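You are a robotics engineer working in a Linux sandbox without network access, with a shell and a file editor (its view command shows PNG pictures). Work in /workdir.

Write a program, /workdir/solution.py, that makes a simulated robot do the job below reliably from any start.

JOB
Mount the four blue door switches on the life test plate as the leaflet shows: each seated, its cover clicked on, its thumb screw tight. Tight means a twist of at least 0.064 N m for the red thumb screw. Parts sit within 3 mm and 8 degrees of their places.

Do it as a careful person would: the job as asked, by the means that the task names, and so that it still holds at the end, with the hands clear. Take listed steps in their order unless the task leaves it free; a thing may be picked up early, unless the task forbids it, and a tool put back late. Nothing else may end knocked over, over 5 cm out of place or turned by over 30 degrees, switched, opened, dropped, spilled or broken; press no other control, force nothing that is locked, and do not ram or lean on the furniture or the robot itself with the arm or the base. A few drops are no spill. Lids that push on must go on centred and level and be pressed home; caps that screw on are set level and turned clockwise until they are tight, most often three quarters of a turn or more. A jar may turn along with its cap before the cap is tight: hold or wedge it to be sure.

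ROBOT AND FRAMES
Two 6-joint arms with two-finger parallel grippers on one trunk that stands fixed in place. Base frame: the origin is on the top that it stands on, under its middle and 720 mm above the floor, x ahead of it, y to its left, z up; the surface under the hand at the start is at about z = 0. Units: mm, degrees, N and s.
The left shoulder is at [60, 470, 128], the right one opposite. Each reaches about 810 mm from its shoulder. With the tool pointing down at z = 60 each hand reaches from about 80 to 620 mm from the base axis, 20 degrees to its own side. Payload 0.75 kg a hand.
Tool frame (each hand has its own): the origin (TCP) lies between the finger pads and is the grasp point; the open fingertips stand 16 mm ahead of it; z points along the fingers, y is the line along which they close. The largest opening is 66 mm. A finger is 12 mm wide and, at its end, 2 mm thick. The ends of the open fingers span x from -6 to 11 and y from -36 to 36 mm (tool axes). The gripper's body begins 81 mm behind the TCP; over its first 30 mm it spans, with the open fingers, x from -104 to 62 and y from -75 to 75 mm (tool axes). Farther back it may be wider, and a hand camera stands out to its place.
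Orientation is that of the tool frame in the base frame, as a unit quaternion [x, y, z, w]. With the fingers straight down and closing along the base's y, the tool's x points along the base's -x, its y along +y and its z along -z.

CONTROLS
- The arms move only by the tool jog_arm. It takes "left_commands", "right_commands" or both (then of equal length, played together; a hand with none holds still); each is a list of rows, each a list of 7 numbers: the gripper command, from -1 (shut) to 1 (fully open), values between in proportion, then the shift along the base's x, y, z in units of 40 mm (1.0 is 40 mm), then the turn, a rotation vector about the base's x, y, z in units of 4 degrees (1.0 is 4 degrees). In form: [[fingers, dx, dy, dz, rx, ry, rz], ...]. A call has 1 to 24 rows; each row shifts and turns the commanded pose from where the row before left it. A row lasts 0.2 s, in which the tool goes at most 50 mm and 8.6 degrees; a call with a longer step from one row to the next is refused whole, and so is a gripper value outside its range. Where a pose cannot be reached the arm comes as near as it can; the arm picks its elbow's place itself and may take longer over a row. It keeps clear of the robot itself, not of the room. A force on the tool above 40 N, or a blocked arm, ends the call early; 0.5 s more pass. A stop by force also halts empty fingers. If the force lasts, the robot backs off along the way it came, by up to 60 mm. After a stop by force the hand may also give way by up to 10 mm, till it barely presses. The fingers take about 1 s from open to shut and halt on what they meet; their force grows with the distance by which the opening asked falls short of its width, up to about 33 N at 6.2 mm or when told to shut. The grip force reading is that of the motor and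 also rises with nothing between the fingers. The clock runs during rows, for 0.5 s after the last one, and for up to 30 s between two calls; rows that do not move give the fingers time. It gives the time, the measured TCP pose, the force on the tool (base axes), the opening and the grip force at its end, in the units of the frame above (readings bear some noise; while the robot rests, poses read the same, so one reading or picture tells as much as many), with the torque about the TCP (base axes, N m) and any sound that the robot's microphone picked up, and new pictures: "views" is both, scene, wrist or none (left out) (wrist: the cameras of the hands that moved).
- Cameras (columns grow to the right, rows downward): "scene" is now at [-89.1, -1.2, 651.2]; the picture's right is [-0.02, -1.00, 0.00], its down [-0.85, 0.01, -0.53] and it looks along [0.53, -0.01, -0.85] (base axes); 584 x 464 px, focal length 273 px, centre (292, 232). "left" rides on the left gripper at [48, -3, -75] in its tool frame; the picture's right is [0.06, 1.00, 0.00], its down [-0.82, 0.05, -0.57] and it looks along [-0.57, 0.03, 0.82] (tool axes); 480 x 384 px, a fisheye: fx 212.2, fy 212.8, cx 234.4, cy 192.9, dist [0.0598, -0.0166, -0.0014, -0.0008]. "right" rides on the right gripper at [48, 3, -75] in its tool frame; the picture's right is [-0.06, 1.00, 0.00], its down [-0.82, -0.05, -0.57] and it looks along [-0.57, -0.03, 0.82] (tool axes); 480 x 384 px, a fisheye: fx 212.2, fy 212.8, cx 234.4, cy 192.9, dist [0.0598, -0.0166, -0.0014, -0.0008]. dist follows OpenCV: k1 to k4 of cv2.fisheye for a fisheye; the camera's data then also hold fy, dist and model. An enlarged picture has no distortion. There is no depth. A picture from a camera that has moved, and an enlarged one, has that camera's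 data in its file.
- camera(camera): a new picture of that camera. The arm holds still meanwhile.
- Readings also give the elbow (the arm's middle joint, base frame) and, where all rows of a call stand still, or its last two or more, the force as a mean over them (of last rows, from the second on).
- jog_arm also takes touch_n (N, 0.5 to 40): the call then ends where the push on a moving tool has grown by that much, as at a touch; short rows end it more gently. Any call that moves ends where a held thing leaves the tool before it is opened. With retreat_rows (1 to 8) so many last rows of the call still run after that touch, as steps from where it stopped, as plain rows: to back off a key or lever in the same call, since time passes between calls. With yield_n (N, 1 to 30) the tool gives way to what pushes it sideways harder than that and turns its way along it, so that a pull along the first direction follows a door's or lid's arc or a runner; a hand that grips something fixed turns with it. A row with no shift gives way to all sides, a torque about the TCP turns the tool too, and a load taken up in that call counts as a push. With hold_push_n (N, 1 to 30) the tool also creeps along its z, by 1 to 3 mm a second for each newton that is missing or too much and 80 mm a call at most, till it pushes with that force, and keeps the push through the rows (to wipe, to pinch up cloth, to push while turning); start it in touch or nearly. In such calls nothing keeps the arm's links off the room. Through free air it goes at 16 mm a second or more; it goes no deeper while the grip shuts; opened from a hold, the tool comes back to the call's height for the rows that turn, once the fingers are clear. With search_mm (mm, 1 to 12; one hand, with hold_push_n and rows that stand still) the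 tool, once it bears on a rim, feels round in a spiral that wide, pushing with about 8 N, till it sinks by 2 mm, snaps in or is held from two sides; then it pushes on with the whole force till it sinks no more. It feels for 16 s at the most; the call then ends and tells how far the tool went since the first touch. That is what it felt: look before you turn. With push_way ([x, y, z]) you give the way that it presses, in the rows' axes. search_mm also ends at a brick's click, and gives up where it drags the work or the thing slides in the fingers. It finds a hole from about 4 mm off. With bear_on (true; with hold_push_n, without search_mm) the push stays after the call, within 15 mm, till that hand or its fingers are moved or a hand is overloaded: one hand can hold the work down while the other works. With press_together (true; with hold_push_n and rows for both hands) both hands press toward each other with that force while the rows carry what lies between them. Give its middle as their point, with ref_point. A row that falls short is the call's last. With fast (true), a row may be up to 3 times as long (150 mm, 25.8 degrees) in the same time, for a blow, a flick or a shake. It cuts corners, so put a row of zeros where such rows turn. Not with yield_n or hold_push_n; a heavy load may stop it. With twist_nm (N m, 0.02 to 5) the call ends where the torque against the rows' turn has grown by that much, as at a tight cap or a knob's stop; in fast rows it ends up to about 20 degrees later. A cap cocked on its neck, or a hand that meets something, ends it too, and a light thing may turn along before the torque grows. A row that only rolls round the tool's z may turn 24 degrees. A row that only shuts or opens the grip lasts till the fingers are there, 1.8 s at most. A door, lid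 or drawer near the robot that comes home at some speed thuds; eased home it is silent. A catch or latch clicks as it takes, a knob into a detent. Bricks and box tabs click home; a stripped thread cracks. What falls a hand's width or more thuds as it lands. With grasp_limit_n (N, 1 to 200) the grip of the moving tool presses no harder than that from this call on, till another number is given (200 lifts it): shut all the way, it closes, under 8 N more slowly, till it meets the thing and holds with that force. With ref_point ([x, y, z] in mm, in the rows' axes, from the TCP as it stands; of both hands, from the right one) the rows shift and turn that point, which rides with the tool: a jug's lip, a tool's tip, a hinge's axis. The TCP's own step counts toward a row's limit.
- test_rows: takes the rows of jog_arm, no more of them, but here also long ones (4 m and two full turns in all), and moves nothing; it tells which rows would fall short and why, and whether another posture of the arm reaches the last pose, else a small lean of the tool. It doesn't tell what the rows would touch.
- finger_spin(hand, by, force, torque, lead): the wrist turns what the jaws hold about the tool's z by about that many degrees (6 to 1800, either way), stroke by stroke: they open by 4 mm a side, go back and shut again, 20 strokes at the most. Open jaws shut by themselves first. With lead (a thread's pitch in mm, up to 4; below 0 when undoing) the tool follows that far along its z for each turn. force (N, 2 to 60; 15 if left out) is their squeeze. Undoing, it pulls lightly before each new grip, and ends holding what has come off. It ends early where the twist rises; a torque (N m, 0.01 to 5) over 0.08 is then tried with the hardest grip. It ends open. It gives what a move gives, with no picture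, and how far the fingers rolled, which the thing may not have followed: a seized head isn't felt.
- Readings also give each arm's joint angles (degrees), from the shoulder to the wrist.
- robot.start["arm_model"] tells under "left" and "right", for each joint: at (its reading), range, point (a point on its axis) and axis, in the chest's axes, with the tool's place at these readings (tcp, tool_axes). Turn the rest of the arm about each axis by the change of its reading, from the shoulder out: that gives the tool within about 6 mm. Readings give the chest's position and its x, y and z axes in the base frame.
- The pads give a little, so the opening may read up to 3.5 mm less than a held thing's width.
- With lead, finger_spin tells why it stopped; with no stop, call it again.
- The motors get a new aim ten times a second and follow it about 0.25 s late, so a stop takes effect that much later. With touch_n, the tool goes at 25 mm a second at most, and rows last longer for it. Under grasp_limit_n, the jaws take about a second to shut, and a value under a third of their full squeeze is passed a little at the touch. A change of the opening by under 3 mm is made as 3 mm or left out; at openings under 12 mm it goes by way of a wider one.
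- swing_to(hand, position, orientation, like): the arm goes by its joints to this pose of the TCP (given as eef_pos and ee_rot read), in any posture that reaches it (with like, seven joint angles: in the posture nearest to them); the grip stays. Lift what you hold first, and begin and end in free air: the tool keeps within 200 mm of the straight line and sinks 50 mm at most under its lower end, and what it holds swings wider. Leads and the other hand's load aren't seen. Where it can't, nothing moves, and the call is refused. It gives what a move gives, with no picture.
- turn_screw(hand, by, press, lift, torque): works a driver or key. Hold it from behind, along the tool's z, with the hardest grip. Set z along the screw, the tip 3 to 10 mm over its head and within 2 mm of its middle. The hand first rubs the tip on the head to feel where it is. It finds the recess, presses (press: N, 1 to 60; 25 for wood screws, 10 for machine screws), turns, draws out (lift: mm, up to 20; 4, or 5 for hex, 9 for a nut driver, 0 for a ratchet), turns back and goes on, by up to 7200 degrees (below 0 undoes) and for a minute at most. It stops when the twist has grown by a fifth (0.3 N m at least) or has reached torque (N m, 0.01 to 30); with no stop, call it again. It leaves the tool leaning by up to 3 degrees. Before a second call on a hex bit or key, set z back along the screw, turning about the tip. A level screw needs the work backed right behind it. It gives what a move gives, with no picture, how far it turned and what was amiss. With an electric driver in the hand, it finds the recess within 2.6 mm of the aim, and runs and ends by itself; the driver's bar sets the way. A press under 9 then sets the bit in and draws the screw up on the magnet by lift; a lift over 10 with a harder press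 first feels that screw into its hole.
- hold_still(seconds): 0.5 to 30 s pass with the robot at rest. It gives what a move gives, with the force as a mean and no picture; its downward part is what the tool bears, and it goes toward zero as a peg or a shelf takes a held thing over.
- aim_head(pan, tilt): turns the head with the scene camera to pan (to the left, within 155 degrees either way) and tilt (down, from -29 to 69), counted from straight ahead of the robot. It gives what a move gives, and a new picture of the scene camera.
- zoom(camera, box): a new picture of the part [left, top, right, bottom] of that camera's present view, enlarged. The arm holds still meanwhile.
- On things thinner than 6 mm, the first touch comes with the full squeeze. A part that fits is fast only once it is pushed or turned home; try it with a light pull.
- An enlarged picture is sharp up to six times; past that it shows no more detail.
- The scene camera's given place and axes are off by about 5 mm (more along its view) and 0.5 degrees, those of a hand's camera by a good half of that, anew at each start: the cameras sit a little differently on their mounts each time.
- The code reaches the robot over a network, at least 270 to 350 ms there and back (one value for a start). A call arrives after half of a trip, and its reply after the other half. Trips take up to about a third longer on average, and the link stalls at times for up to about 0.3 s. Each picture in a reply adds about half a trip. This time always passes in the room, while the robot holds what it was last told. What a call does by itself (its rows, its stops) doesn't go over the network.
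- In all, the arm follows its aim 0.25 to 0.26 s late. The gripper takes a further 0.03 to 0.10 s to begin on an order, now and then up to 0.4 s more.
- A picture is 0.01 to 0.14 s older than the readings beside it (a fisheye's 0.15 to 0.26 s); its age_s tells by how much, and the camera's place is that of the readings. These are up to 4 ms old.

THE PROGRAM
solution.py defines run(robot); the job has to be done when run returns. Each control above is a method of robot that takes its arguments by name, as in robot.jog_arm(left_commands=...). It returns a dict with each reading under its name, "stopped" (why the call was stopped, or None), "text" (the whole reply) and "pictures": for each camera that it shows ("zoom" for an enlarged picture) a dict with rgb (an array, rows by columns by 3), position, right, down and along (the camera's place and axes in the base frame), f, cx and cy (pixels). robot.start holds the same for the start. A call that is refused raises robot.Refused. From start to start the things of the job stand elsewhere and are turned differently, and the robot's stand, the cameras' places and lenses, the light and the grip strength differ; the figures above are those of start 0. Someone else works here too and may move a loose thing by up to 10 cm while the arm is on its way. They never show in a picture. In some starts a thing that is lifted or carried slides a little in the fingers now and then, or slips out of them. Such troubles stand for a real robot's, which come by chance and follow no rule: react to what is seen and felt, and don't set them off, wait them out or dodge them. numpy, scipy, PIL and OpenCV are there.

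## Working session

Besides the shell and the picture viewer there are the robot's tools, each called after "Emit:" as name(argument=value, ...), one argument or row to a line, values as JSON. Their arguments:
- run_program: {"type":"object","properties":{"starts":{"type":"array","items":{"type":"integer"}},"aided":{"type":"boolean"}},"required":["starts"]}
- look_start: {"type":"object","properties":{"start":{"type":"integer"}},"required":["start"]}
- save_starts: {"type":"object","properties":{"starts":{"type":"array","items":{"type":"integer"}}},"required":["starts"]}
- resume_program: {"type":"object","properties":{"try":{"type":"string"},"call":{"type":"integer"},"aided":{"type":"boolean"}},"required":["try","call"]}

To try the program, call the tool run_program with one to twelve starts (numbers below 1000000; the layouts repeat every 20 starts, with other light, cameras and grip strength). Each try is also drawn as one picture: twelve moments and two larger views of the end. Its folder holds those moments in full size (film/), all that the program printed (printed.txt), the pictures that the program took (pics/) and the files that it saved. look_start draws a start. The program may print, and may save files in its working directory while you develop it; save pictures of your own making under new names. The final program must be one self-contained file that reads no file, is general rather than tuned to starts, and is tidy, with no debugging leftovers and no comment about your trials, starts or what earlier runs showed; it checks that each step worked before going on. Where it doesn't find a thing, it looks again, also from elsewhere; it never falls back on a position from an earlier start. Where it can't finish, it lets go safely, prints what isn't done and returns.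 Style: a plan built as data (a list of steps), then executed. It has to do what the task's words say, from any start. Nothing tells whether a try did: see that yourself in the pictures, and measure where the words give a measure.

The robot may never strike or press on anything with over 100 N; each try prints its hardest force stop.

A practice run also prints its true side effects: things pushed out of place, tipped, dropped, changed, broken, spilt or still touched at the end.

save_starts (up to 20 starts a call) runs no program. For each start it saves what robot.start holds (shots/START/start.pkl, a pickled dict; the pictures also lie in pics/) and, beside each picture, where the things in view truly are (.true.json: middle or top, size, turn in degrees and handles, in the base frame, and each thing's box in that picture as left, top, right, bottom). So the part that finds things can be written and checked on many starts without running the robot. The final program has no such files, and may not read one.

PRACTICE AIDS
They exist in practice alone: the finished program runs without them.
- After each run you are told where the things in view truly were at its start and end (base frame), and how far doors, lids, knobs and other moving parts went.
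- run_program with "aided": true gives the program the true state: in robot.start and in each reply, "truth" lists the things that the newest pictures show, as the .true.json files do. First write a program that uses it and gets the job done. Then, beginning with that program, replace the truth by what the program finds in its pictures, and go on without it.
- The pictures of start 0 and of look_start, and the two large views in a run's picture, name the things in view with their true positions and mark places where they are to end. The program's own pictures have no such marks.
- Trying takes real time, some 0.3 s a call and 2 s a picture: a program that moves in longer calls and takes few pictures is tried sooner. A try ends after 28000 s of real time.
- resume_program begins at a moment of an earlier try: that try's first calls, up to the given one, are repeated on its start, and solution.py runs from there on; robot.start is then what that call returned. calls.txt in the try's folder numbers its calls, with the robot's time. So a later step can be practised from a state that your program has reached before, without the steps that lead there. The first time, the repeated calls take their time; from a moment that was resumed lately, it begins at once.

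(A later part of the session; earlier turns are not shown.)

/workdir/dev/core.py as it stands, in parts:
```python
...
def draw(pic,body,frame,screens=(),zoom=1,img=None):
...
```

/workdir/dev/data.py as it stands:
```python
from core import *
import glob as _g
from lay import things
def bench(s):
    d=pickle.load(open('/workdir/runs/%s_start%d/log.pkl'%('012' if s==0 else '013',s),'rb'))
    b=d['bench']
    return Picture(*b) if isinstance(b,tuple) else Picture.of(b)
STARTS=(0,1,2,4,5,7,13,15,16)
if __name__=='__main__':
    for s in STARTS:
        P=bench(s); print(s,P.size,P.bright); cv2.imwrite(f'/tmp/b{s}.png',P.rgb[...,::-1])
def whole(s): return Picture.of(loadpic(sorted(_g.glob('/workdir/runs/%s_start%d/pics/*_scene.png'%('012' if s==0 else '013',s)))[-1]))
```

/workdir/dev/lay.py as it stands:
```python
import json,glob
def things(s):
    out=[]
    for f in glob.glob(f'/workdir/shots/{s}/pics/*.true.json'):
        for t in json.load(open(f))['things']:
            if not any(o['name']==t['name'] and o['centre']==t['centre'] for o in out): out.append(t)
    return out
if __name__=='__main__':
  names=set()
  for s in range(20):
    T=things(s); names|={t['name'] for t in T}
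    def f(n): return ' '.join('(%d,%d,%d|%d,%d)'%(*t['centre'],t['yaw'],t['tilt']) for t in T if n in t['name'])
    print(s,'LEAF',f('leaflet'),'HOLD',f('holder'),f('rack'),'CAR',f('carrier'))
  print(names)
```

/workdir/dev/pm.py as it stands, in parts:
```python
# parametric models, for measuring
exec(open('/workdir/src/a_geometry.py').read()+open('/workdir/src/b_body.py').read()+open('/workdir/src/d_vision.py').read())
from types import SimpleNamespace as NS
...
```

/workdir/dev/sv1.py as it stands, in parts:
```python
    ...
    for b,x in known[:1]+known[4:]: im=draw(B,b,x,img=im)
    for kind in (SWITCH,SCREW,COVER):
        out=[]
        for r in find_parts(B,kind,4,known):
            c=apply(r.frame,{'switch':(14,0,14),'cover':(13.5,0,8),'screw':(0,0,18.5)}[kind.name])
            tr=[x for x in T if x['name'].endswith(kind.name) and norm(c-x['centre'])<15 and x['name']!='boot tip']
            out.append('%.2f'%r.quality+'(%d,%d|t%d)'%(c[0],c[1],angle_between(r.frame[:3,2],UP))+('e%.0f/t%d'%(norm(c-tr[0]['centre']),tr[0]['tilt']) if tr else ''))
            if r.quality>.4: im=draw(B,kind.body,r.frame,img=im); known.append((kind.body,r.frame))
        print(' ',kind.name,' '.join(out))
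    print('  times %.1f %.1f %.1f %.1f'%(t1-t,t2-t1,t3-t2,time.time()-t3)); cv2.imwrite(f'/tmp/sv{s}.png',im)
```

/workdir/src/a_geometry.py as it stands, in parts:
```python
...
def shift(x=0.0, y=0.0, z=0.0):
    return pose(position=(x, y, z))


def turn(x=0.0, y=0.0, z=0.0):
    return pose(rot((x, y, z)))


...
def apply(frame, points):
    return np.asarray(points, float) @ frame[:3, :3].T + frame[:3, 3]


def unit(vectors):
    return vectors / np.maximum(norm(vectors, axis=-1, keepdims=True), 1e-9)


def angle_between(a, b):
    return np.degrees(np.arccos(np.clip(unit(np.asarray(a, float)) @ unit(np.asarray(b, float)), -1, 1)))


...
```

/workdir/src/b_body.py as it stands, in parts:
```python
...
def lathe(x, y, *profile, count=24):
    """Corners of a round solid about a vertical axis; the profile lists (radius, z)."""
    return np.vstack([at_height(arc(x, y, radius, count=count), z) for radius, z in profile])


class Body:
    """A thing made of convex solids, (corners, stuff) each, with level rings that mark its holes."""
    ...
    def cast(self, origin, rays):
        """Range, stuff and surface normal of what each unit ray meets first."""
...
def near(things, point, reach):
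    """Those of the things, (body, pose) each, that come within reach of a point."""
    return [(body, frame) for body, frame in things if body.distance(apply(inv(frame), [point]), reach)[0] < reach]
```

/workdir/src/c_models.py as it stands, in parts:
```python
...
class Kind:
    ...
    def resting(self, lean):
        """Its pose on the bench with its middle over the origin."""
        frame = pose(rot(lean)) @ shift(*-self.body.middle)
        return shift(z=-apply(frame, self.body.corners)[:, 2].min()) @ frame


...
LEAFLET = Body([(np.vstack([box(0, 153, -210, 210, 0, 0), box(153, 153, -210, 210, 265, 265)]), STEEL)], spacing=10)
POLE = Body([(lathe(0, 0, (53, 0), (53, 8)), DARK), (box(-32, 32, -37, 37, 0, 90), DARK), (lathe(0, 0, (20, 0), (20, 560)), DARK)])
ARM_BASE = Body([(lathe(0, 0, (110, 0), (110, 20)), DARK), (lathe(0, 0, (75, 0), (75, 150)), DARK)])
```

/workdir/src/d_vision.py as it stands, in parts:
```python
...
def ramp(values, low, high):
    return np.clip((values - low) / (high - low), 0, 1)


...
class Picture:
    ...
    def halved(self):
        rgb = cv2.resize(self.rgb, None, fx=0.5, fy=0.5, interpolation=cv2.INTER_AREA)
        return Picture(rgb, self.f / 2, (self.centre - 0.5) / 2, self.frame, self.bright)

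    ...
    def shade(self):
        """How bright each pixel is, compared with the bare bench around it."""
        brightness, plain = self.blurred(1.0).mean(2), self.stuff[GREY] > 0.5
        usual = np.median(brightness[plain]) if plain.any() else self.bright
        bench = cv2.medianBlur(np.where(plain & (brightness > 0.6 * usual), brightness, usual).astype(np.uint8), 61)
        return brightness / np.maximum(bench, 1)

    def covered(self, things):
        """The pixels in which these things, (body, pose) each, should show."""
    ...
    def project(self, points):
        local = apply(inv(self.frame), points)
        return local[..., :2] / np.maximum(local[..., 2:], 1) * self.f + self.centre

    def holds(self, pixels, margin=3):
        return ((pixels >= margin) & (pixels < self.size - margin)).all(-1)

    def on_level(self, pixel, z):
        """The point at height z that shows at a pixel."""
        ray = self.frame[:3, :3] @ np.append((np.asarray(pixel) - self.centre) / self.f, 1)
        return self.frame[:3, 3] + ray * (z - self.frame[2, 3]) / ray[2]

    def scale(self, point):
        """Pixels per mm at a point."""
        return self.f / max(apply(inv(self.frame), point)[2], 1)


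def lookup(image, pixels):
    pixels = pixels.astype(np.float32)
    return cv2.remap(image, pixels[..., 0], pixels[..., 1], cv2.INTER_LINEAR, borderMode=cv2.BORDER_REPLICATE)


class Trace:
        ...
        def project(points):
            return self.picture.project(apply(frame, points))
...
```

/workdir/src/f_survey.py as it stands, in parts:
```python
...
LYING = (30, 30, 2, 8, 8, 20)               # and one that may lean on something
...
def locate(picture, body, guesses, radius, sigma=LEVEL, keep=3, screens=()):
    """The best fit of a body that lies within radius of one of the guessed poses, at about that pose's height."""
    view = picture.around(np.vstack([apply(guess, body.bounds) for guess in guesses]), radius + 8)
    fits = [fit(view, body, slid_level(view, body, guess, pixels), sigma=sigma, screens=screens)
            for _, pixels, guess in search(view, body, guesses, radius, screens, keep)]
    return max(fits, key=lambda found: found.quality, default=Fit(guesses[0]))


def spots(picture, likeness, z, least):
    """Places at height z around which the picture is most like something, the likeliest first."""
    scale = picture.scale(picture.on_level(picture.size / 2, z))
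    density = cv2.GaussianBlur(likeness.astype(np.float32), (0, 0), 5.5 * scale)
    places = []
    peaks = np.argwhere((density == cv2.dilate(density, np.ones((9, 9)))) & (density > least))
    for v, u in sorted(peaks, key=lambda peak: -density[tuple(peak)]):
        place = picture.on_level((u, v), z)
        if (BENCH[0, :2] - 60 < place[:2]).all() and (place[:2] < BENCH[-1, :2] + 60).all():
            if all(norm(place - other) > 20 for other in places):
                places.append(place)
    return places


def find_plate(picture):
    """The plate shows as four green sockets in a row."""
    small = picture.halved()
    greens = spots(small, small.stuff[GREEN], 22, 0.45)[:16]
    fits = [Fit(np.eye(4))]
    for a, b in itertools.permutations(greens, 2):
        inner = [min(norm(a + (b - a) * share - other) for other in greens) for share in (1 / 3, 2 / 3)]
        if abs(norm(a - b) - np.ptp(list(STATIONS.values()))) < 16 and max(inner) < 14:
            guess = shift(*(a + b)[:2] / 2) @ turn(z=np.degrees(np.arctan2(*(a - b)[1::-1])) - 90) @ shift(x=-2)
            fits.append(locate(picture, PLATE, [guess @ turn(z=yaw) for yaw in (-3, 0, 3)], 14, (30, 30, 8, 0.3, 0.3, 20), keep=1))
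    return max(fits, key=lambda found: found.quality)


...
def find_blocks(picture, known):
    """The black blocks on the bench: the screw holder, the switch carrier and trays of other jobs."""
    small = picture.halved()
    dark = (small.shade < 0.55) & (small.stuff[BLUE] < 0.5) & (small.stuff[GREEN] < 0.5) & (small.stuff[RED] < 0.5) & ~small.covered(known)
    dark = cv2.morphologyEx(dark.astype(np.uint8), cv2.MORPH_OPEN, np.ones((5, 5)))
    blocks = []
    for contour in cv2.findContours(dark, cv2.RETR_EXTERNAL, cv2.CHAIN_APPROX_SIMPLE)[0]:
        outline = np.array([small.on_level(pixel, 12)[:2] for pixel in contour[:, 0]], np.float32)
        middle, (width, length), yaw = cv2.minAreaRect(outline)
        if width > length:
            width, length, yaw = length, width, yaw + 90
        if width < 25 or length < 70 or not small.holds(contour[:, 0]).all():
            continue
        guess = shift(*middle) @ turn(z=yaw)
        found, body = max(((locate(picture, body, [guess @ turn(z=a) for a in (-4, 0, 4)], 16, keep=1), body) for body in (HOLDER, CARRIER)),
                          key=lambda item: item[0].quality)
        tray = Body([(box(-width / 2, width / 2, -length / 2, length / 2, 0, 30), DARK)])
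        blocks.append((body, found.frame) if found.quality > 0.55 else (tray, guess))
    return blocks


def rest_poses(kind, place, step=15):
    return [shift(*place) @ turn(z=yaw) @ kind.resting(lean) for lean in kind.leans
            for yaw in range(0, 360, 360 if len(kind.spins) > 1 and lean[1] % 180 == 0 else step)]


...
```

```bash
cd /workdir/src; python3 - <<'E'
s=open('f_survey.py').read()
a=s.index('def rest_poses')
s=s[:a]+'''def likeness(picture, kind):
    """How much each pixel has the colour of a kind of part."""
    if kind.colour != GREY:
        return picture.stuff[kind.colour]
    return picture.stuff[GREY] * ramp(picture.shade, 0.35, 0.45) * ramp(picture.shade, 0.95, 0.85)


def overlap(picture, shown, kind, frame, screens):
    """How well the pixels in which a part's colour should show agree with those in which it does."""
    pixels = picture.project(apply(frame, kind.body.corners))
    margin = 5 * picture.scale(frame[:3, 3])
    grid = np.stack(np.meshgrid(*np.linspace(pixels.min(0) - margin, pixels.max(0) + margin, 36).T), -1)
    eye, rays = picture.frame[:3, 3], picture.rays(grid.reshape(-1, 2))
    ranges, stuff, _ = kind.body.cast(apply(inv(frame), eye), rays @ frame[:3, :3])
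    free = picture.holds(grid.reshape(-1, 2))
    for body, place in screens:
        free &= body.cast(apply(inv(place), eye), rays @ place[:3, :3])[0] >= ranges
    expected, found = (stuff == kind.colour) * free, lookup(shown, grid).ravel() * free
    return 2 * (expected * found).sum() / (expected.sum() + found.sum() + 20)


def find_parts(picture, kind, count, known):
    """Poses of up to count loose parts of a kind, among the known things."""
    small = picture.halved()
    shown = likeness(small, kind) * ~small.covered([thing for thing in known if thing[0] is not PLATE])
    parts = []
    for place in spots(small, shown, kind.body.middle[2], 0.45 if kind.colour == GREY else 0.2)[:count + 12]:
        screens = near(known, place, 50)
        row=[]
        for lean in kind.leans:
            guesses = [shift(*place[:2]) @ turn(z=yaw) @ kind.resting(lean) for yaw in range(0, 360, 15)]
            found = locate(picture, kind.body, guesses, 20, LYING, 2, screens)
            row.append((found,overlap(small, shown, kind, found.frame, screens)))
        parts.append(row)
    return parts
'''
s=s.replace("22, 0.45)[:16]","22, 0.3)[:16]").replace("width < 25 or","width < 18 or")
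open('f_survey.py','w').write(s)
s=open('d_vision.py').read()
s=s.replace('''    def on_level(self, pixel, z):
        """The point at height z that shows at a pixel."""
        ray = self.frame[:3, :3] @ np.append((np.asarray(pixel) - self.centre) / self.f, 1)
''','''    def rays(self, pixels):
        return unit(np.insert((np.asarray(pixels) - self.centre) / self.f, 2, 1, axis=-1)) @ self.frame[:3, :3].T

    def on_level(self, pixel, z):
        """The point at height z that shows at a pixel."""
        ray = self.rays(pixel)
''')
open('d_vision.py','w').write(s)
s=open('../dev/sv1.py').read()
a=s.index("    for kind in (SWITCH"); b=s.index("    print('  times")
s=s[:a]+'''    for kind in (SWITCH,SCREW,COVER):
        for row in find_parts(B,kind,4,known):
            r,o=max(row,key=lambda x:x[0].quality+x[1])
            c=apply(r.frame,{'switch':(14,0,14),'cover':(13.5,0,8),'screw':(0,0,18.5)}[kind.name])
            tr=[x for x in T if x['name'].endswith(kind.name) and norm(c-x['centre'])<20]
            if r.quality+o>.9: print('  ',kind.name[:2],' '.join('%2d/%3d/%2d'%(100*x.quality,x.seen,100*y) for x,y in row),'t%d'%angle_between(r.frame[:3,2],UP),'TRUE e%.0f t%d'%(norm(c-tr[0]['centre']),tr[0]['tilt']) if tr else c[:2].round())
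            if tr: im=draw(B,kind.body,r.frame,img=im); known.append((kind.body,r.frame))
'''+s[b:]
open('../dev/sv1.py','w').write(s)
E
cd ../dev; export OMP_NUM_THREADS=1; python3 sv1.py 0 1 2 > /tmp/a.txt & python3 sv1.py 4 5 13 > /tmp/b.txt; wait; cat /tmp/a.txt /tmp/b.txt
```

```text
== 0 plate 0.69 leaf [[539.0, -22.0, 2.0], [498.0, -473.0, -1.0]] blocks [([64.0, 118.0, 30.0], [332.0, -302.0, 90.0]), ('C', [343.0, 250.0, 90.0])]
   sw 71/359/71 31/347/57 27/308/65 21/371/53 38/258/65 t28 TRUE e1 t29
   sw 30/330/63 67/342/74 21/323/60 24/371/56 29/414/54 t0 TRUE e1 t0
   sw 52/349/54 38/339/49 21/363/33 21/379/34 61/422/50 t155 TRUE e15 t29
   sw 61/352/52 44/363/40 24/326/38 23/358/38 40/342/41 t28 TRUE e1 t29
   sc 75/227/88 76/223/88 55/219/77 t89 TRUE e3 t90
   sc 61/210/84 60/191/86 15/160/42 t78 TRUE e2 t90
   co 78/307/62 38/298/55 41/320/52 60/197/64 t0 TRUE e1 t0
   co 30/287/67 23/210/57 30/239/67 34/164/61 t83 [ 291. -409.]
   co 75/322/75 56/285/52 52/304/59 67/224/67 t0 TRUE e1 t0
   co 80/328/81 29/283/42 31/267/60 69/248/72 t0 TRUE e3 t0
   co 43/155/65 44/230/67 54/ 80/ 6 49/173/63 t160 [ 553. -247.]
   co 19/309/49 13/211/ 0 16/230/38 36/235/54 t159 [418. 120.]
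   co 75/312/39 38/271/54 36/254/56 67/237/34 t0 TRUE e3 t0
  times 1.2 0.9 0.5 24.9
== 1 plate 0.80 leaf [[524.0, 38.0, -4.0], [498.0, -473.0, -1.0]] blocks [([66.0, 120.0, 30.0], [330.0, -300.0, 90.0]), ('C', [357.0, 227.0, 84.0])]
   sw 76/348/79 38/355/74 54/297/75 26/381/58 41/271/73 t28 TRUE e2 t29
   sw 36/331/40 59/335/67 25/281/47 22/325/52 23/251/50 t0 TRUE e2 t0
   sc 59/228/85 59/194/86 22/190/47 t75 TRUE e3 t90
   sc 68/245/85 67/227/85 21/206/58 t90 TRUE e1 t90
   sc 64/211/81 61/210/83 20/202/52 t90 TRUE e1 t90
   sc 66/217/84 67/211/85 20/221/59 t82 TRUE e2 t90
   co 30/286/66 34/217/48 21/311/24 48/181/76 t156 [ 310. -385.]
   co 78/309/71 42/317/67 41/243/58 57/201/68 t2 TRUE e1 t0
   co 86/273/81 47/217/81 41/297/78 59/203/82 t1 TRUE e1 t0
   co 80/232/69 45/267/67 49/201/69 65/130/69 t1 TRUE e2 t0
   co 86/273/81 46/211/76 41/297/78 59/203/82 t1 TRUE e1 t0
   co 20/252/68 33/233/73 30/218/76 30/148/69 t87 [ 548. -241.]
   co 19/105/35 27/184/18 34/141/25 44/ 82/60 t160 [303. 127.]
  times 0.7 0.8 0.4 18.8
== 2 plate 0.70 leaf [[518.0, 163.0, -4.0], [497.0, -474.0, -1.0]] blocks [([66.0, 121.0, 30.0], [331.0, -302.0, 90.0]), ('C', [364.0, 256.0, 95.0])]
   sw 68/338/74 27/327/40 20/343/60 29/316/62 40/265/67 t28 TRUE e0 t29
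   sw 58/325/66 57/366/65 17/324/57 14/316/56 34/266/63 t14 TRUE e4 t14
   sw 76/318/53 68/307/39 28/364/ 5 23/370/29 41/248/43 t27 TRUE e1 t29
   sc 74/229/87 74/230/86 22/200/73 t90 TRUE e1 t90
   sc 77/219/87 75/213/87 18/197/56 t90 TRUE e1 t90
   co 34/304/67 40/192/50 44/200/64 50/178/74 t158 [ 311. -388.]
   co 68/315/66 53/282/41 46/208/47 60/170/62 t0 TRUE e1 t0
   co 80/288/86 36/259/67 39/246/67 71/242/86 t0 TRUE e1 t0
   co 86/281/83 49/211/80 43/233/77 59/191/84 t1 TRUE e1 t0
   co 13/247/15 50/174/ 0 41/116/ 0 24/184/66 t158 [ 525. -243.]
   co 22/177/67 27/124/65 16/ 92/23 29/145/69 t160 [ 563. -243.]
   co 65/328/ 8 34/264/10 38/253/51 59/170/ 7 t89 TRUE e11 t0
  times 0.9 0.9 0.4 22.6
== 4 plate 0.75 leaf [[403.0, 133.0, 3.0], [397.0, -472.0, -0.0]] blocks [([66.0, 118.0, 30.0], [232.0, -302.0, 90.0]), ('C', [242.0, 241.0, 90.0])]
   sw 30/259/57 48/354/77 31/321/77 70/315/85 46/318/54 t86 TRUE e3 t85
   sw 54/336/45 58/363/61 20/351/34 23/289/15 63/259/56 t5 TRUE e1 t0
   sw 77/290/64 73/345/64 27/232/44 25/286/38 55/401/54 t25 TRUE e4 t21
   sw 69/356/63 53/379/55 27/361/45 29/328/42 25/268/49 t28 TRUE e1 t29
   sc 63/245/85 57/214/85 27/193/51 t89 TRUE e1 t90
   sc 60/247/81 55/214/81 12/205/31 t90 TRUE e2 t90
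   co  9/305/65 28/269/68 33/201/59 39/179/78 t159 [ 224. -387.]
   co 81/273/74 39/305/63 45/311/66 61/188/73 t1 TRUE e1 t0
   co 77/311/91 38/213/81 35/295/76 61/215/89 t1 TRUE e1 t0
   co 23/290/63 13/298/48 11/214/ 6 36/229/70 t156 [317. 120.]
   co 81/284/86 47/313/82 55/234/83 54/201/85 t1 TRUE e1 t0
   co 20/318/64 13/298/48 11/214/ 5 36/229/70 t156 [317. 120.]
   co 81/273/74 39/298/68 44/325/65 61/188/73 t1 TRUE e1 t0
   co 44/ 73/60 54/ 65/35 49/ 55/46 80/ 45/40 t160 TRUE e2 t0
   co 12/269/22 31/231/74 31/213/74 24/185/65 t86 [ 422. -243.]
   co 20/231/62 31/210/72 21/ 57/34 27/140/64 t87 [ 558. -243.]
   co 43/ 36/62 16/233/12 26/129/40 44/ 70/47 t0 [189.  61.]
  times 1.3 0.8 0.5 22.2
== 5 plate 0.80 leaf [[425.0, 104.0, -4.0], [398.0, -472.0, -0.0]] blocks [([65.0, 118.0, 30.0], [234.0, -302.0, 90.0]), ('C', [244.0, 250.0, 90.0]), ([41.0, 82.0, 30.0], [315.0, 89.0, 1.0])]
   sw 80/347/86 34/354/76 23/370/54 57/299/81 31/259/81 t28 TRUE e1 t29
   sw 73/341/79 25/332/48 25/316/65 25/341/64 40/264/72 t28 TRUE e1 t29
   sw 82/359/85 37/378/74 32/311/77 24/353/61 39/256/77 t29 TRUE e2 t29
   sw 66/327/61 83/314/72 24/300/19 32/285/45 63/266/66 t4 TRUE e1 t0
   sc 78/230/89 78/232/89 27/194/73 t89 TRUE e2 t90
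   sc 67/248/86 64/233/86 19/202/59 t89 TRUE e1 t90
   co 83/274/88 42/298/83 39/216/82 65/189/88 t1 TRUE e3 t0
   co 23/209/77 41/162/77 20/183/67 40/120/79 t160 [ 226. -388.]
   co 35/158/74 42/150/74 20/220/57 53/120/79 t162 [ 226. -388.]
   co 18/287/62 31/234/73 31/215/74 23/182/60 t85 [ 505. -244.]
   co 76/342/50 57/284/66 37/258/60 49/207/49 t0 TRUE e2 t0
   co 55/ 17/ 0 60/ 17/ 0 20/113/18 97/ 16/ 0 t161 [  81. -370.]
   co 44/ 36/60 23/ 93/38 40/ 86/59 37/ 81/48 t1 [189.  84.]
  times 0.7 1.0 0.7 20.0
== 13 plate 0.00 leaf [[461.0, 70.0, 1.0], [417.0, -462.0, 0.0]] blocks [([46.0, 132.0, 30.0], [497.0, 317.0, 112.0]), ([34.0, 117.0, 30.0], [530.0, -228.0, 91.0])]
   sw 64/351/78 29/342/66 48/296/74 27/365/65 37/271/72 t28 [537. 463.]
   sw 67/353/72 40/332/65 33/358/56 23/328/51 27/257/61 t27 [573. 386.]
   sw 76/239/47 50/280/ 0 28/236/34 23/314/37 37/345/38 t28 [463. 249.]
   sw 30/394/41 43/389/53 16/305/40 33/284/42 43/341/54 t160 [389.  99.]
   sc 71/201/87 69/209/86 21/193/61 t90 [351. 213.]
   sc 67/214/86 66/226/86 20/198/72 t91 [385. 172.]
   co 48/ 12/71 71/ 36/65 87/ 20/ 0 72/ 24/82 t161 [260.  73.]
   co 53/ 18/65 61/ 51/72 77/ 27/82 47/ 69/65 t88 [244.  16.]
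   co 83/307/75 44/231/57 40/307/59 59/202/69 t0 [ 345. -125.]
   co 29/101/57 31/111/60 45/ 61/53 35/ 69/57 t88 [242. 431.]
   co 54/ 41/57 47/133/66 46/143/67 56/ 78/53 t88 [290.  46.]
   co 39/ 18/69 71/ 64/91 55/ 63/85 46/ 61/87 t92 [246.  89.]
   co 34/289/50 32/209/41 46/223/43 39/205/53 t158 [534. 451.]
   co 48/ 17/63 47/129/75 49/140/75 50/ 80/70 t98 [294.  65.]
   co 52/196/ 7 67/207/10 77/188/12 67/153/ 8 t79 [ 366. -330.]
   co 43/ 24/73 47/109/90 41/ 93/89 48/ 87/83 t92 [263.  88.]
   co 25/288/17 21/321/60 37/160/70 34/191/13 t86 [262. 410.]
  times 0.1 1.2 0.6 24.5
```

```bash
cd /workdir/dev; cat > sv2.py <<'E'
from data import *
B=bench(13); sm=B.halved(); print([p.round() for p in spots(sm,sm.stuff[GREEN],22,.1)][:10], sm.stuff[GREEN].max())
a=np.hstack([sm.stuff[GREEN][100:300,300:650],sm.stuff[BLUE][100:300,300:650]])
B=bench(0); sm=B.halved(); F=shift(301,50)
known=[(POLE,shift()),(ARM_BASE,shift(60,470)),(ARM_BASE,shift(60,-470))]
print([p.round() for p in spots(sm,sm.stuff[RED],10,.1)][:10])
b=np.hstack([sm.shade[50:250,250:600]<.55,sm.stuff[BLUE][50:250,250:600]])
c=cv2.resize((sm.covered(known)*.5+sm.stuff[RED]*.5).astype(np.float32),(700,350))
cv2.imwrite('/tmp/d1.png',np.vstack([a,b,c])*255)
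E
python3 sv2.py
```

```text
[array([242., 130.,  22.]), array([242.,  80.,  22.]), array([256.,  28.,  22.]), array([241., -23.,  22.]), array([550., 121.,  22.]), array([540.,  96.,  22.]), array([529.,  72.,  22.]), array([518.,  49.,  22.]), array([ 473., -327.,   22.])] 1.0
[array([ 312., -221.,   10.]), array([208.,   1.,  10.]), array([463., -65.,  10.]), array([149.,  89.,  10.])][ WARN:0@1.142] global loadsave.cpp:1063 imwrite_ Unsupported depth image for selected encoder is fallbacked to CV_8U.
```

View /tmp/d1.png

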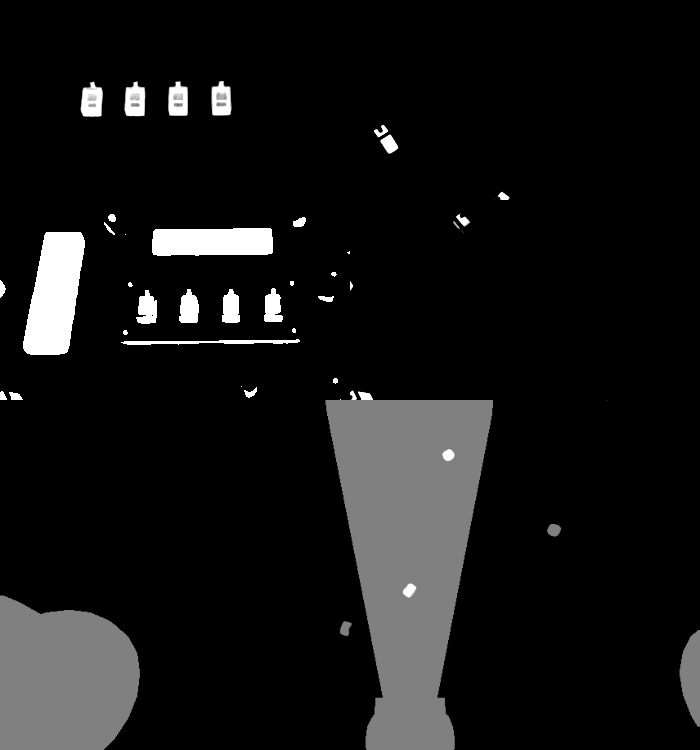

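```bash
cd /workdir/src; python3 - <<'E'
s=open('c_models.py').read()
s=s.replace('''POLE = Body([(lathe(0, 0, (53, 0), (53, 8)), DARK), (box(-32, 32, -37, 37, 0, 90), DARK), (lathe(0, 0, (20, 0), (20, 560)), DARK)])''','''POLE = Body([(lathe(0, 0, (53, 0), (53, 8)), DARK), (box(-32, 30, -37, 37, 0, 70), DARK),
             (np.vstack([lathe(0, 0, (20, 60)), lathe(-70, 0, (20, 360))]), DARK)], spacing=10)''').replace("(75, 150)), DARK)])","(75, 150)), DARK)], spacing=10)")
open('c_models.py','w').write(s)
s=open('f_survey.py').read()
s=s.replace("def spots(picture, likeness, z, least):","def spots(picture, likeness, z, size, least):").replace("5.5 * scale","size / 4 * scale").replace("22, 0.3)[:16]","22, 36, 0.25)[:16]").replace("kind.body.middle[2], 0.45 if","kind.body.middle[2], 22, 0.45 if")
open('f_survey.py','w').write(s)
E
cd ../dev; export OMP_NUM_THREADS=1; python3 sv1.py 0 1 2 7 > /tmp/a.txt & python3 sv1.py 4 5 13 15 16 > /tmp/b.txt; wait; cat /tmp/a.txt /tmp/b.txt | grep -v "^   sc.*TRUE e[0-3] t90" | awk '!/^   sw/ || !/t2[789] TRUE e[0-2] t29/' | cut -c1-190
```

```text
== 0 plate 0.69 leaf [[539.0, -21.0, 2.0], [498.0, -473.0, -1.0]] blocks [([64.0, 118.0, 30.0], [332.0, -302.0, 90.0]), ('C', [343.0, 250.0, 90.0]), ('H', [420.0, 50.0, 0.0])]
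   sw 31/330/63 66/342/74 22/323/60 23/371/56 28/414/54 t1 TRUE e1 t0
   sw 52/349/54 38/339/49 22/365/34 21/378/34 62/422/50 t155 TRUE e15 t29
   co 78/307/62 38/298/55 41/320/52 60/197/64 t0 TRUE e1 t0
   co 29/284/67 23/210/57 29/239/67 34/164/61 t84 [ 291. -409.]
   co 75/324/75 55/285/52 52/305/60 67/224/67 t0 TRUE e1 t0
   co 75/312/77 54/285/52 36/268/61 66/238/68 t0 TRUE e3 t0
   co 80/328/81 29/283/42 31/265/60 69/248/72 t0 TRUE e3 t0
   co 43/155/65 44/230/67 54/ 80/ 7 50/173/63 t160 [ 553. -247.]
   co 24/100/24 14/222/16 18/225/17 40/ 63/54 t162 [303. -28.]
   co 49/ 43/57 16/221/21 28/ 80/59 37/ 58/49 t1 [287.  16.]
   co 41/ 47/51 21/131/28 18/167/40 41/ 76/57 t161 [300.  78.]
  times 1.2 0.7 0.5 16.7
== 1 plate 0.80 leaf [[524.0, 38.0, -4.0], [498.0, -473.0, -1.0]] blocks [([66.0, 120.0, 30.0], [330.0, -300.0, 90.0]), ('H', [419.0, 50.0, -0.0]), ('C', [357.0, 227.0, 84.0])]
   sw 36/331/40 59/335/67 25/281/47 22/325/52 23/251/50 t0 TRUE e2 t0
   sw 36/300/59 62/308/69 25/264/41 24/174/36 24/236/52 t16 TRUE e7 t18
   co 30/286/66 34/217/48 21/311/24 48/181/76 t156 [ 310. -385.]
   co 78/309/71 42/317/67 41/243/58 57/201/68 t2 TRUE e1 t0
   co 86/273/81 47/217/81 41/297/78 59/203/82 t1 TRUE e1 t0
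   co 80/232/86 44/256/83 49/271/80 64/130/86 t1 TRUE e2 t0
   co 84/216/90 52/260/86 60/141/88 66/141/85 t1 TRUE e2 t0
   co 86/273/81 46/211/76 41/297/78 59/203/82 t1 TRUE e1 t0
   co 20/252/68 33/233/73 30/218/76 30/148/69 t87 [ 548. -241.]
   co 20/108/35 35/197/55 29/123/56 37/ 74/60 t162 [302. -26.]
   co 53/ 39/81 27/ 92/60 28/ 96/70 39/ 67/57 t1 [284.  14.]
   co 16/107/ 3 18/ 83/49 14/178/ 7 43/ 84/65 t160 [300.  78.]
   co 41/ 68/59 44/100/64 44/ 96/76 30/ 61/24 t88 [325. -21.]
   co 19/105/35 27/184/24 34/141/25 44/ 82/60 t160 [303. 127.]
  times 0.7 0.6 0.5 20.6
== 2 plate 0.70 leaf [[518.0, 163.0, -4.0], [497.0, -474.0, -1.0]] blocks [([66.0, 121.0, 30.0], [331.0, -302.0, 90.0]), ('H', [419.0, 50.0, 180.0]), ('C', [364.0, 256.0, 95.0])]
   sw 58/325/66 57/366/65 17/324/57 15/316/56 34/265/63 t14 TRUE e4 t14
   co 34/305/67 40/192/50 43/199/64 50/178/74 t158 [ 311. -388.]
   co 67/315/66 52/285/41 39/286/46 60/170/62 t0 TRUE e1 t0
   co 80/288/86 36/260/67 38/244/67 71/240/86 t0 TRUE e1 t0
   co 65/328/65 39/281/45 38/253/46 64/218/61 t0 TRUE e1 t0
   co 86/281/83 49/211/80 43/233/77 59/191/84 t1 TRUE e1 t0
   co 13/254/ 6 50/198/ 0 40/126/ 0 24/184/66 t158 [ 525. -243.]
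   co 21/177/67 27/124/65 13/ 92/23 29/145/69 t160 [ 563. -243.]
   co 28/ 57/10 33/194/44 30/ 81/55 58/ 75/64 t161 [300. -28.]
   co  0/  0/ 0 18/233/39 27/ 79/51 59/ 81/57 t161 [300.  26.]
  times 0.7 0.8 0.6 21.9
== 7 plate 0.78 leaf [[506.0, 98.0, 1.0], [498.0, -373.0, -1.0]] blocks [([65.0, 120.0, 30.0], [332.0, -204.0, 90.0]), ('C', [343.0, 349.0, 90.0]), ('H', [419.0, 150.0, 0.0])]
   sw 56/369/33 47/357/58 23/328/37 26/246/21 55/165/52 t157 TRUE e10 t18
   sw 32/391/40 52/384/55 33/279/40 20/301/39 47/328/49 t0 TRUE e1 t0
   sc 73/226/88 46/192/84 41/210/77 t98 TRUE e4 t99
   co 73/283/75 46/254/56 50/274/57 56/227/67 t1 TRUE e3 t0
   co 82/281/92 40/237/78 47/216/83 57/196/91 t0 TRUE e2 t0
   co 74/295/89 53/225/80 49/327/76 58/198/84 t1 TRUE e1 t0
   co 81/306/81 55/204/79 44/203/79 50/213/79 t0 TRUE e2 t0
   co 30/306/58 34/215/64 32/299/64 36/225/54 t93 [ 290. -366.]
   co 81/306/81 55/204/79 41/315/79 50/213/79 t0 TRUE e2 t0
   co 24/276/59 23/235/21 30/284/64 24/186/53 t105 [ 284. -300.]
   co 15/249/ 0 52/117/ 0 29/207/ 5 30/188/69 t158 [ 546. -145.]
   co 19/ 27/26 32/111/63 20/164/48 37/ 84/68 t163 [300.  75.]
  times 0.7 0.8 0.5 22.6
== 4 plate 0.75 leaf [[403.0, 133.0, 3.0], [397.0, -472.0, -0.0]] blocks [([66.0, 118.0, 30.0], [232.0, -302.0, 90.0]), ('C', [242.0, 241.0, 90.0]), ('H', [319.0, 50.0, -0.0])]
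   sw 31/256/57 44/316/77 31/321/77 69/300/85 46/318/54 t86 TRUE e3 t85
   sw 61/336/46 58/363/61 22/276/15 23/289/15 63/259/55 t5 TRUE e1 t0
   sw 77/290/64 74/345/64 26/232/44 25/287/38 54/402/54 t25 TRUE e4 t21
   co  9/304/65 28/267/68 34/201/57 39/179/78 t159 [ 224. -387.]
   co 81/273/74 38/305/63 46/312/66 61/188/73 t1 TRUE e1 t0
   co 77/311/91 37/213/81 35/236/77 60/215/89 t1 TRUE e1 t0
   co 74/261/65 43/140/15 38/238/58 63/189/65 t1 TRUE e1 t0
   co 81/284/86 48/313/81 55/234/83 54/201/85 t1 TRUE e1 t0
   co 74/262/65 38/235/50 39/206/59 62/186/65 t1 TRUE e1 t0
   co 81/273/74 40/298/68 44/325/65 61/188/73 t1 TRUE e1 t0
   co 12/269/23 31/231/74 30/214/74 24/185/65 t87 [ 439. -243.]
   co 19/230/62 31/212/72 21/ 56/38 27/140/64 t87 [ 556. -243.]
   co 26/ 37/18 16/ 87/36 23/116/46 41/ 60/49 t163 [203. -28.]
   co 45/ 36/62 15/232/11 26/129/40 43/ 72/48 t0 [189.  61.]
  times 1.3 0.6 0.5 14.4
== 5 plate 0.80 leaf [[425.0, 104.0, -4.0], [398.0, -472.0, -0.0]] blocks [([65.0, 118.0, 30.0], [234.0, -302.0, 90.0]), ('C', [244.0, 250.0, 90.0]), ('H', [319.0, 50.0, 0.0])]
   sw 66/327/61 83/314/72 24/300/19 32/285/45 63/266/66 t4 TRUE e1 t0
   co 81/255/71 44/306/62 41/207/60 74/185/71 t0 TRUE e2 t0
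   co 81/255/71 43/204/46 37/239/53 74/186/71 t0 TRUE e2 t0
   co 83/274/88 43/298/83 39/216/82 65/189/88 t1 TRUE e3 t0
   co 22/209/77 42/162/77 19/183/67 40/120/79 t160 [ 226. -388.]
   co 79/335/89 54/295/59 36/260/67 67/191/84 t0 TRUE e2 t0
   co 77/342/82 36/248/57 35/254/65 50/207/77 t0 TRUE e2 t0
   co 35/158/74 42/150/74 19/210/66 53/120/79 t161 [ 226. -388.]
   co 18/287/62 31/235/73 31/215/74 23/182/60 t85 [ 505. -244.]
   co 21/226/64 13/160/27 15/ 76/30 26/122/64 t160 [ 576. -244.]
   co 24/ 90/30 11/187/ 4 16/188/22 61/ 59/47 t164 [203. -28.]
   co 64/ 17/ 0 60/ 15/ 0 20/113/18 98/ 16/ 0 t161 [  81. -370.]
   co 46/ 36/66 25/ 79/50 19/ 84/34 31/ 84/48 t0 [189.  39.]
  times 0.5 0.6 0.4 18.9
== 13 plate 0.79 leaf [[483.0, 74.0, 2.0], [449.0, -472.0, -0.0]] blocks [([65.0, 118.0, 30.0], [283.0, -302.0, 90.0]), ('C', [294.0, 250.0, 90.0]), ('H', [369.0, 50.0, -0.0])]
   sw 31/391/35 48/394/55 16/326/41 34/283/43 44/341/55 t0 TRUE e2 t0
   co 80/303/74 41/236/56 38/320/58 59/201/69 t0 TRUE e1 t0
   co 80/280/87 45/218/81 38/301/75 57/192/87 t1 TRUE e2 t0
   co 79/306/90 43/218/88 46/231/87 45/227/86 t1 TRUE e1 t0
   co 81/304/84 49/205/84 44/296/83 46/229/82 t1 TRUE e1 t0
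   co 11/272/24 19/249/ 5 30/219/74 22/184/65 t87 [ 492. -242.]
   co 26/308/64 31/234/73 30/217/73 29/230/62 t87 [ 522. -242.]
   co 21/228/67 29/192/75  9/236/43 27/137/68 t91 [ 578. -243.]
   co 23/105/25 34/194/48 25/ 79/57 44/ 57/55 t162 [255. -28.]
   co  0/  0/ 0 22/ 61/31 18/216/20 44/ 59/58 t162 [254.  77.]
   co 56/ 36/70 26/ 87/65 27/ 80/64 41/ 57/53 t0 [238.  16.]
  times 0.7 0.9 0.6 22.1
== 15 plate 0.77 leaf [[502.0, 38.0, 2.0], [498.0, -474.0, -1.0]] blocks [([66.0, 121.0, 30.0], [332.0, -302.0, 90.0]), ('C', [344.0, 250.0, 90.0]), ('H', [420.0, 50.0, -180.0])]
   sw 20/387/43 26/372/56 70/353/77 24/350/66 28/296/70 t83 TRUE e2 t85
   sw 59/419/46 75/386/63 21/368/28 20/359/28 44/256/61 t1 TRUE e2 t0
   sc 78/232/85 79/231/85 34/232/66 t89 TRUE e4 t90
   co 29/286/67 37/219/52 41/208/67 51/178/76 t158 [ 313. -389.]
   co 72/270/71 43/328/58 39/304/59 51/191/70 t0 TRUE e1 t0
   co 75/292/66 50/307/49 47/287/45 70/181/70 t1 TRUE e2 t0
   co 77/300/73 36/233/53 44/199/52 66/214/69 t1 TRUE e1 t0
   co 83/297/90 56/231/84 46/325/83 53/202/89 t1 TRUE e1 t0
   co 72/270/71 43/328/58 39/304/59 61/189/71 t0 TRUE e1 t0
   co 75/292/66 50/307/49 47/288/46 70/180/70 t1 TRUE e2 t0
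   co 15/246/15 33/168/ 0 31/215/75 23/180/70 t87 [ 537. -243.]
   co 21/143/65 27/104/63  8/ 97/21 26/130/68 t161 [ 565. -244.]
   co 30/ 94/30 21/205/21 21/101/48 39/ 67/60 t161 [303. -27.]
   co  0/  0/35 23/124/67 20/161/52 43/ 63/60 t161 [303.  76.]
   co 51/ 38/78 22/ 76/48 19/ 77/51 34/ 61/56 t1 [288.  39.]
  times 0.7 0.7 0.5 20.8
== 16 plate 0.78 leaf [[467.0, 68.0, -4.0], [448.0, -423.0, -1.0]] blocks [([66.0, 120.0, 30.0], [283.0, -252.0, 90.0]), ('C', [294.0, 299.0, 90.0]), ('H', [368.0, 100.0, 0.0])]
   sw 38/370/47 72/368/64 15/319/49 22/328/50 27/267/57 t0 TRUE e1 t0
   co 29/274/68 39/217/47 39/228/63 42/179/78 t155 [ 278. -340.]
   co 75/301/59 38/265/57 36/202/60 61/177/66 t1 TRUE e1 t0
   co 73/263/65 38/209/53 38/180/47 68/169/66 t2 TRUE e2 t0
   co 76/280/69 49/237/56 52/233/56 71/163/70 t1 TRUE e2 t0
   co 75/290/71 51/284/59 49/306/49 65/213/69 t1 TRUE e3 t0
   co 76/280/69 41/263/47 40/239/54 63/162/73 t1 TRUE e2 t0
   co 74/263/65 38/208/53 42/197/49 68/169/66 t2 TRUE e2 t0
   co 16/247/ 0 53/172/ 0 29/160/ 0 24/188/66 t160 [ 469. -193.]
   co 74/290/72 51/285/59 45/282/50 65/213/68 t0 TRUE e3 t0
   co 16/302/65  9/269/36 30/215/74 25/187/66 t91 [ 505. -192.]
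   co 16/296/65  9/267/36 48/163/ 0 30/154/69 t159 [ 568. -192.]
   co 34/ 42/11 20/ 78/45 32/121/65 47/ 71/69 t162 [251.  21.]
   co 20/149/64 99/ 17/ 0 50/156/ 0 23/ 86/65 t93 [ 603. -161.]
  times 0.7 0.9 0.6 19.4
```

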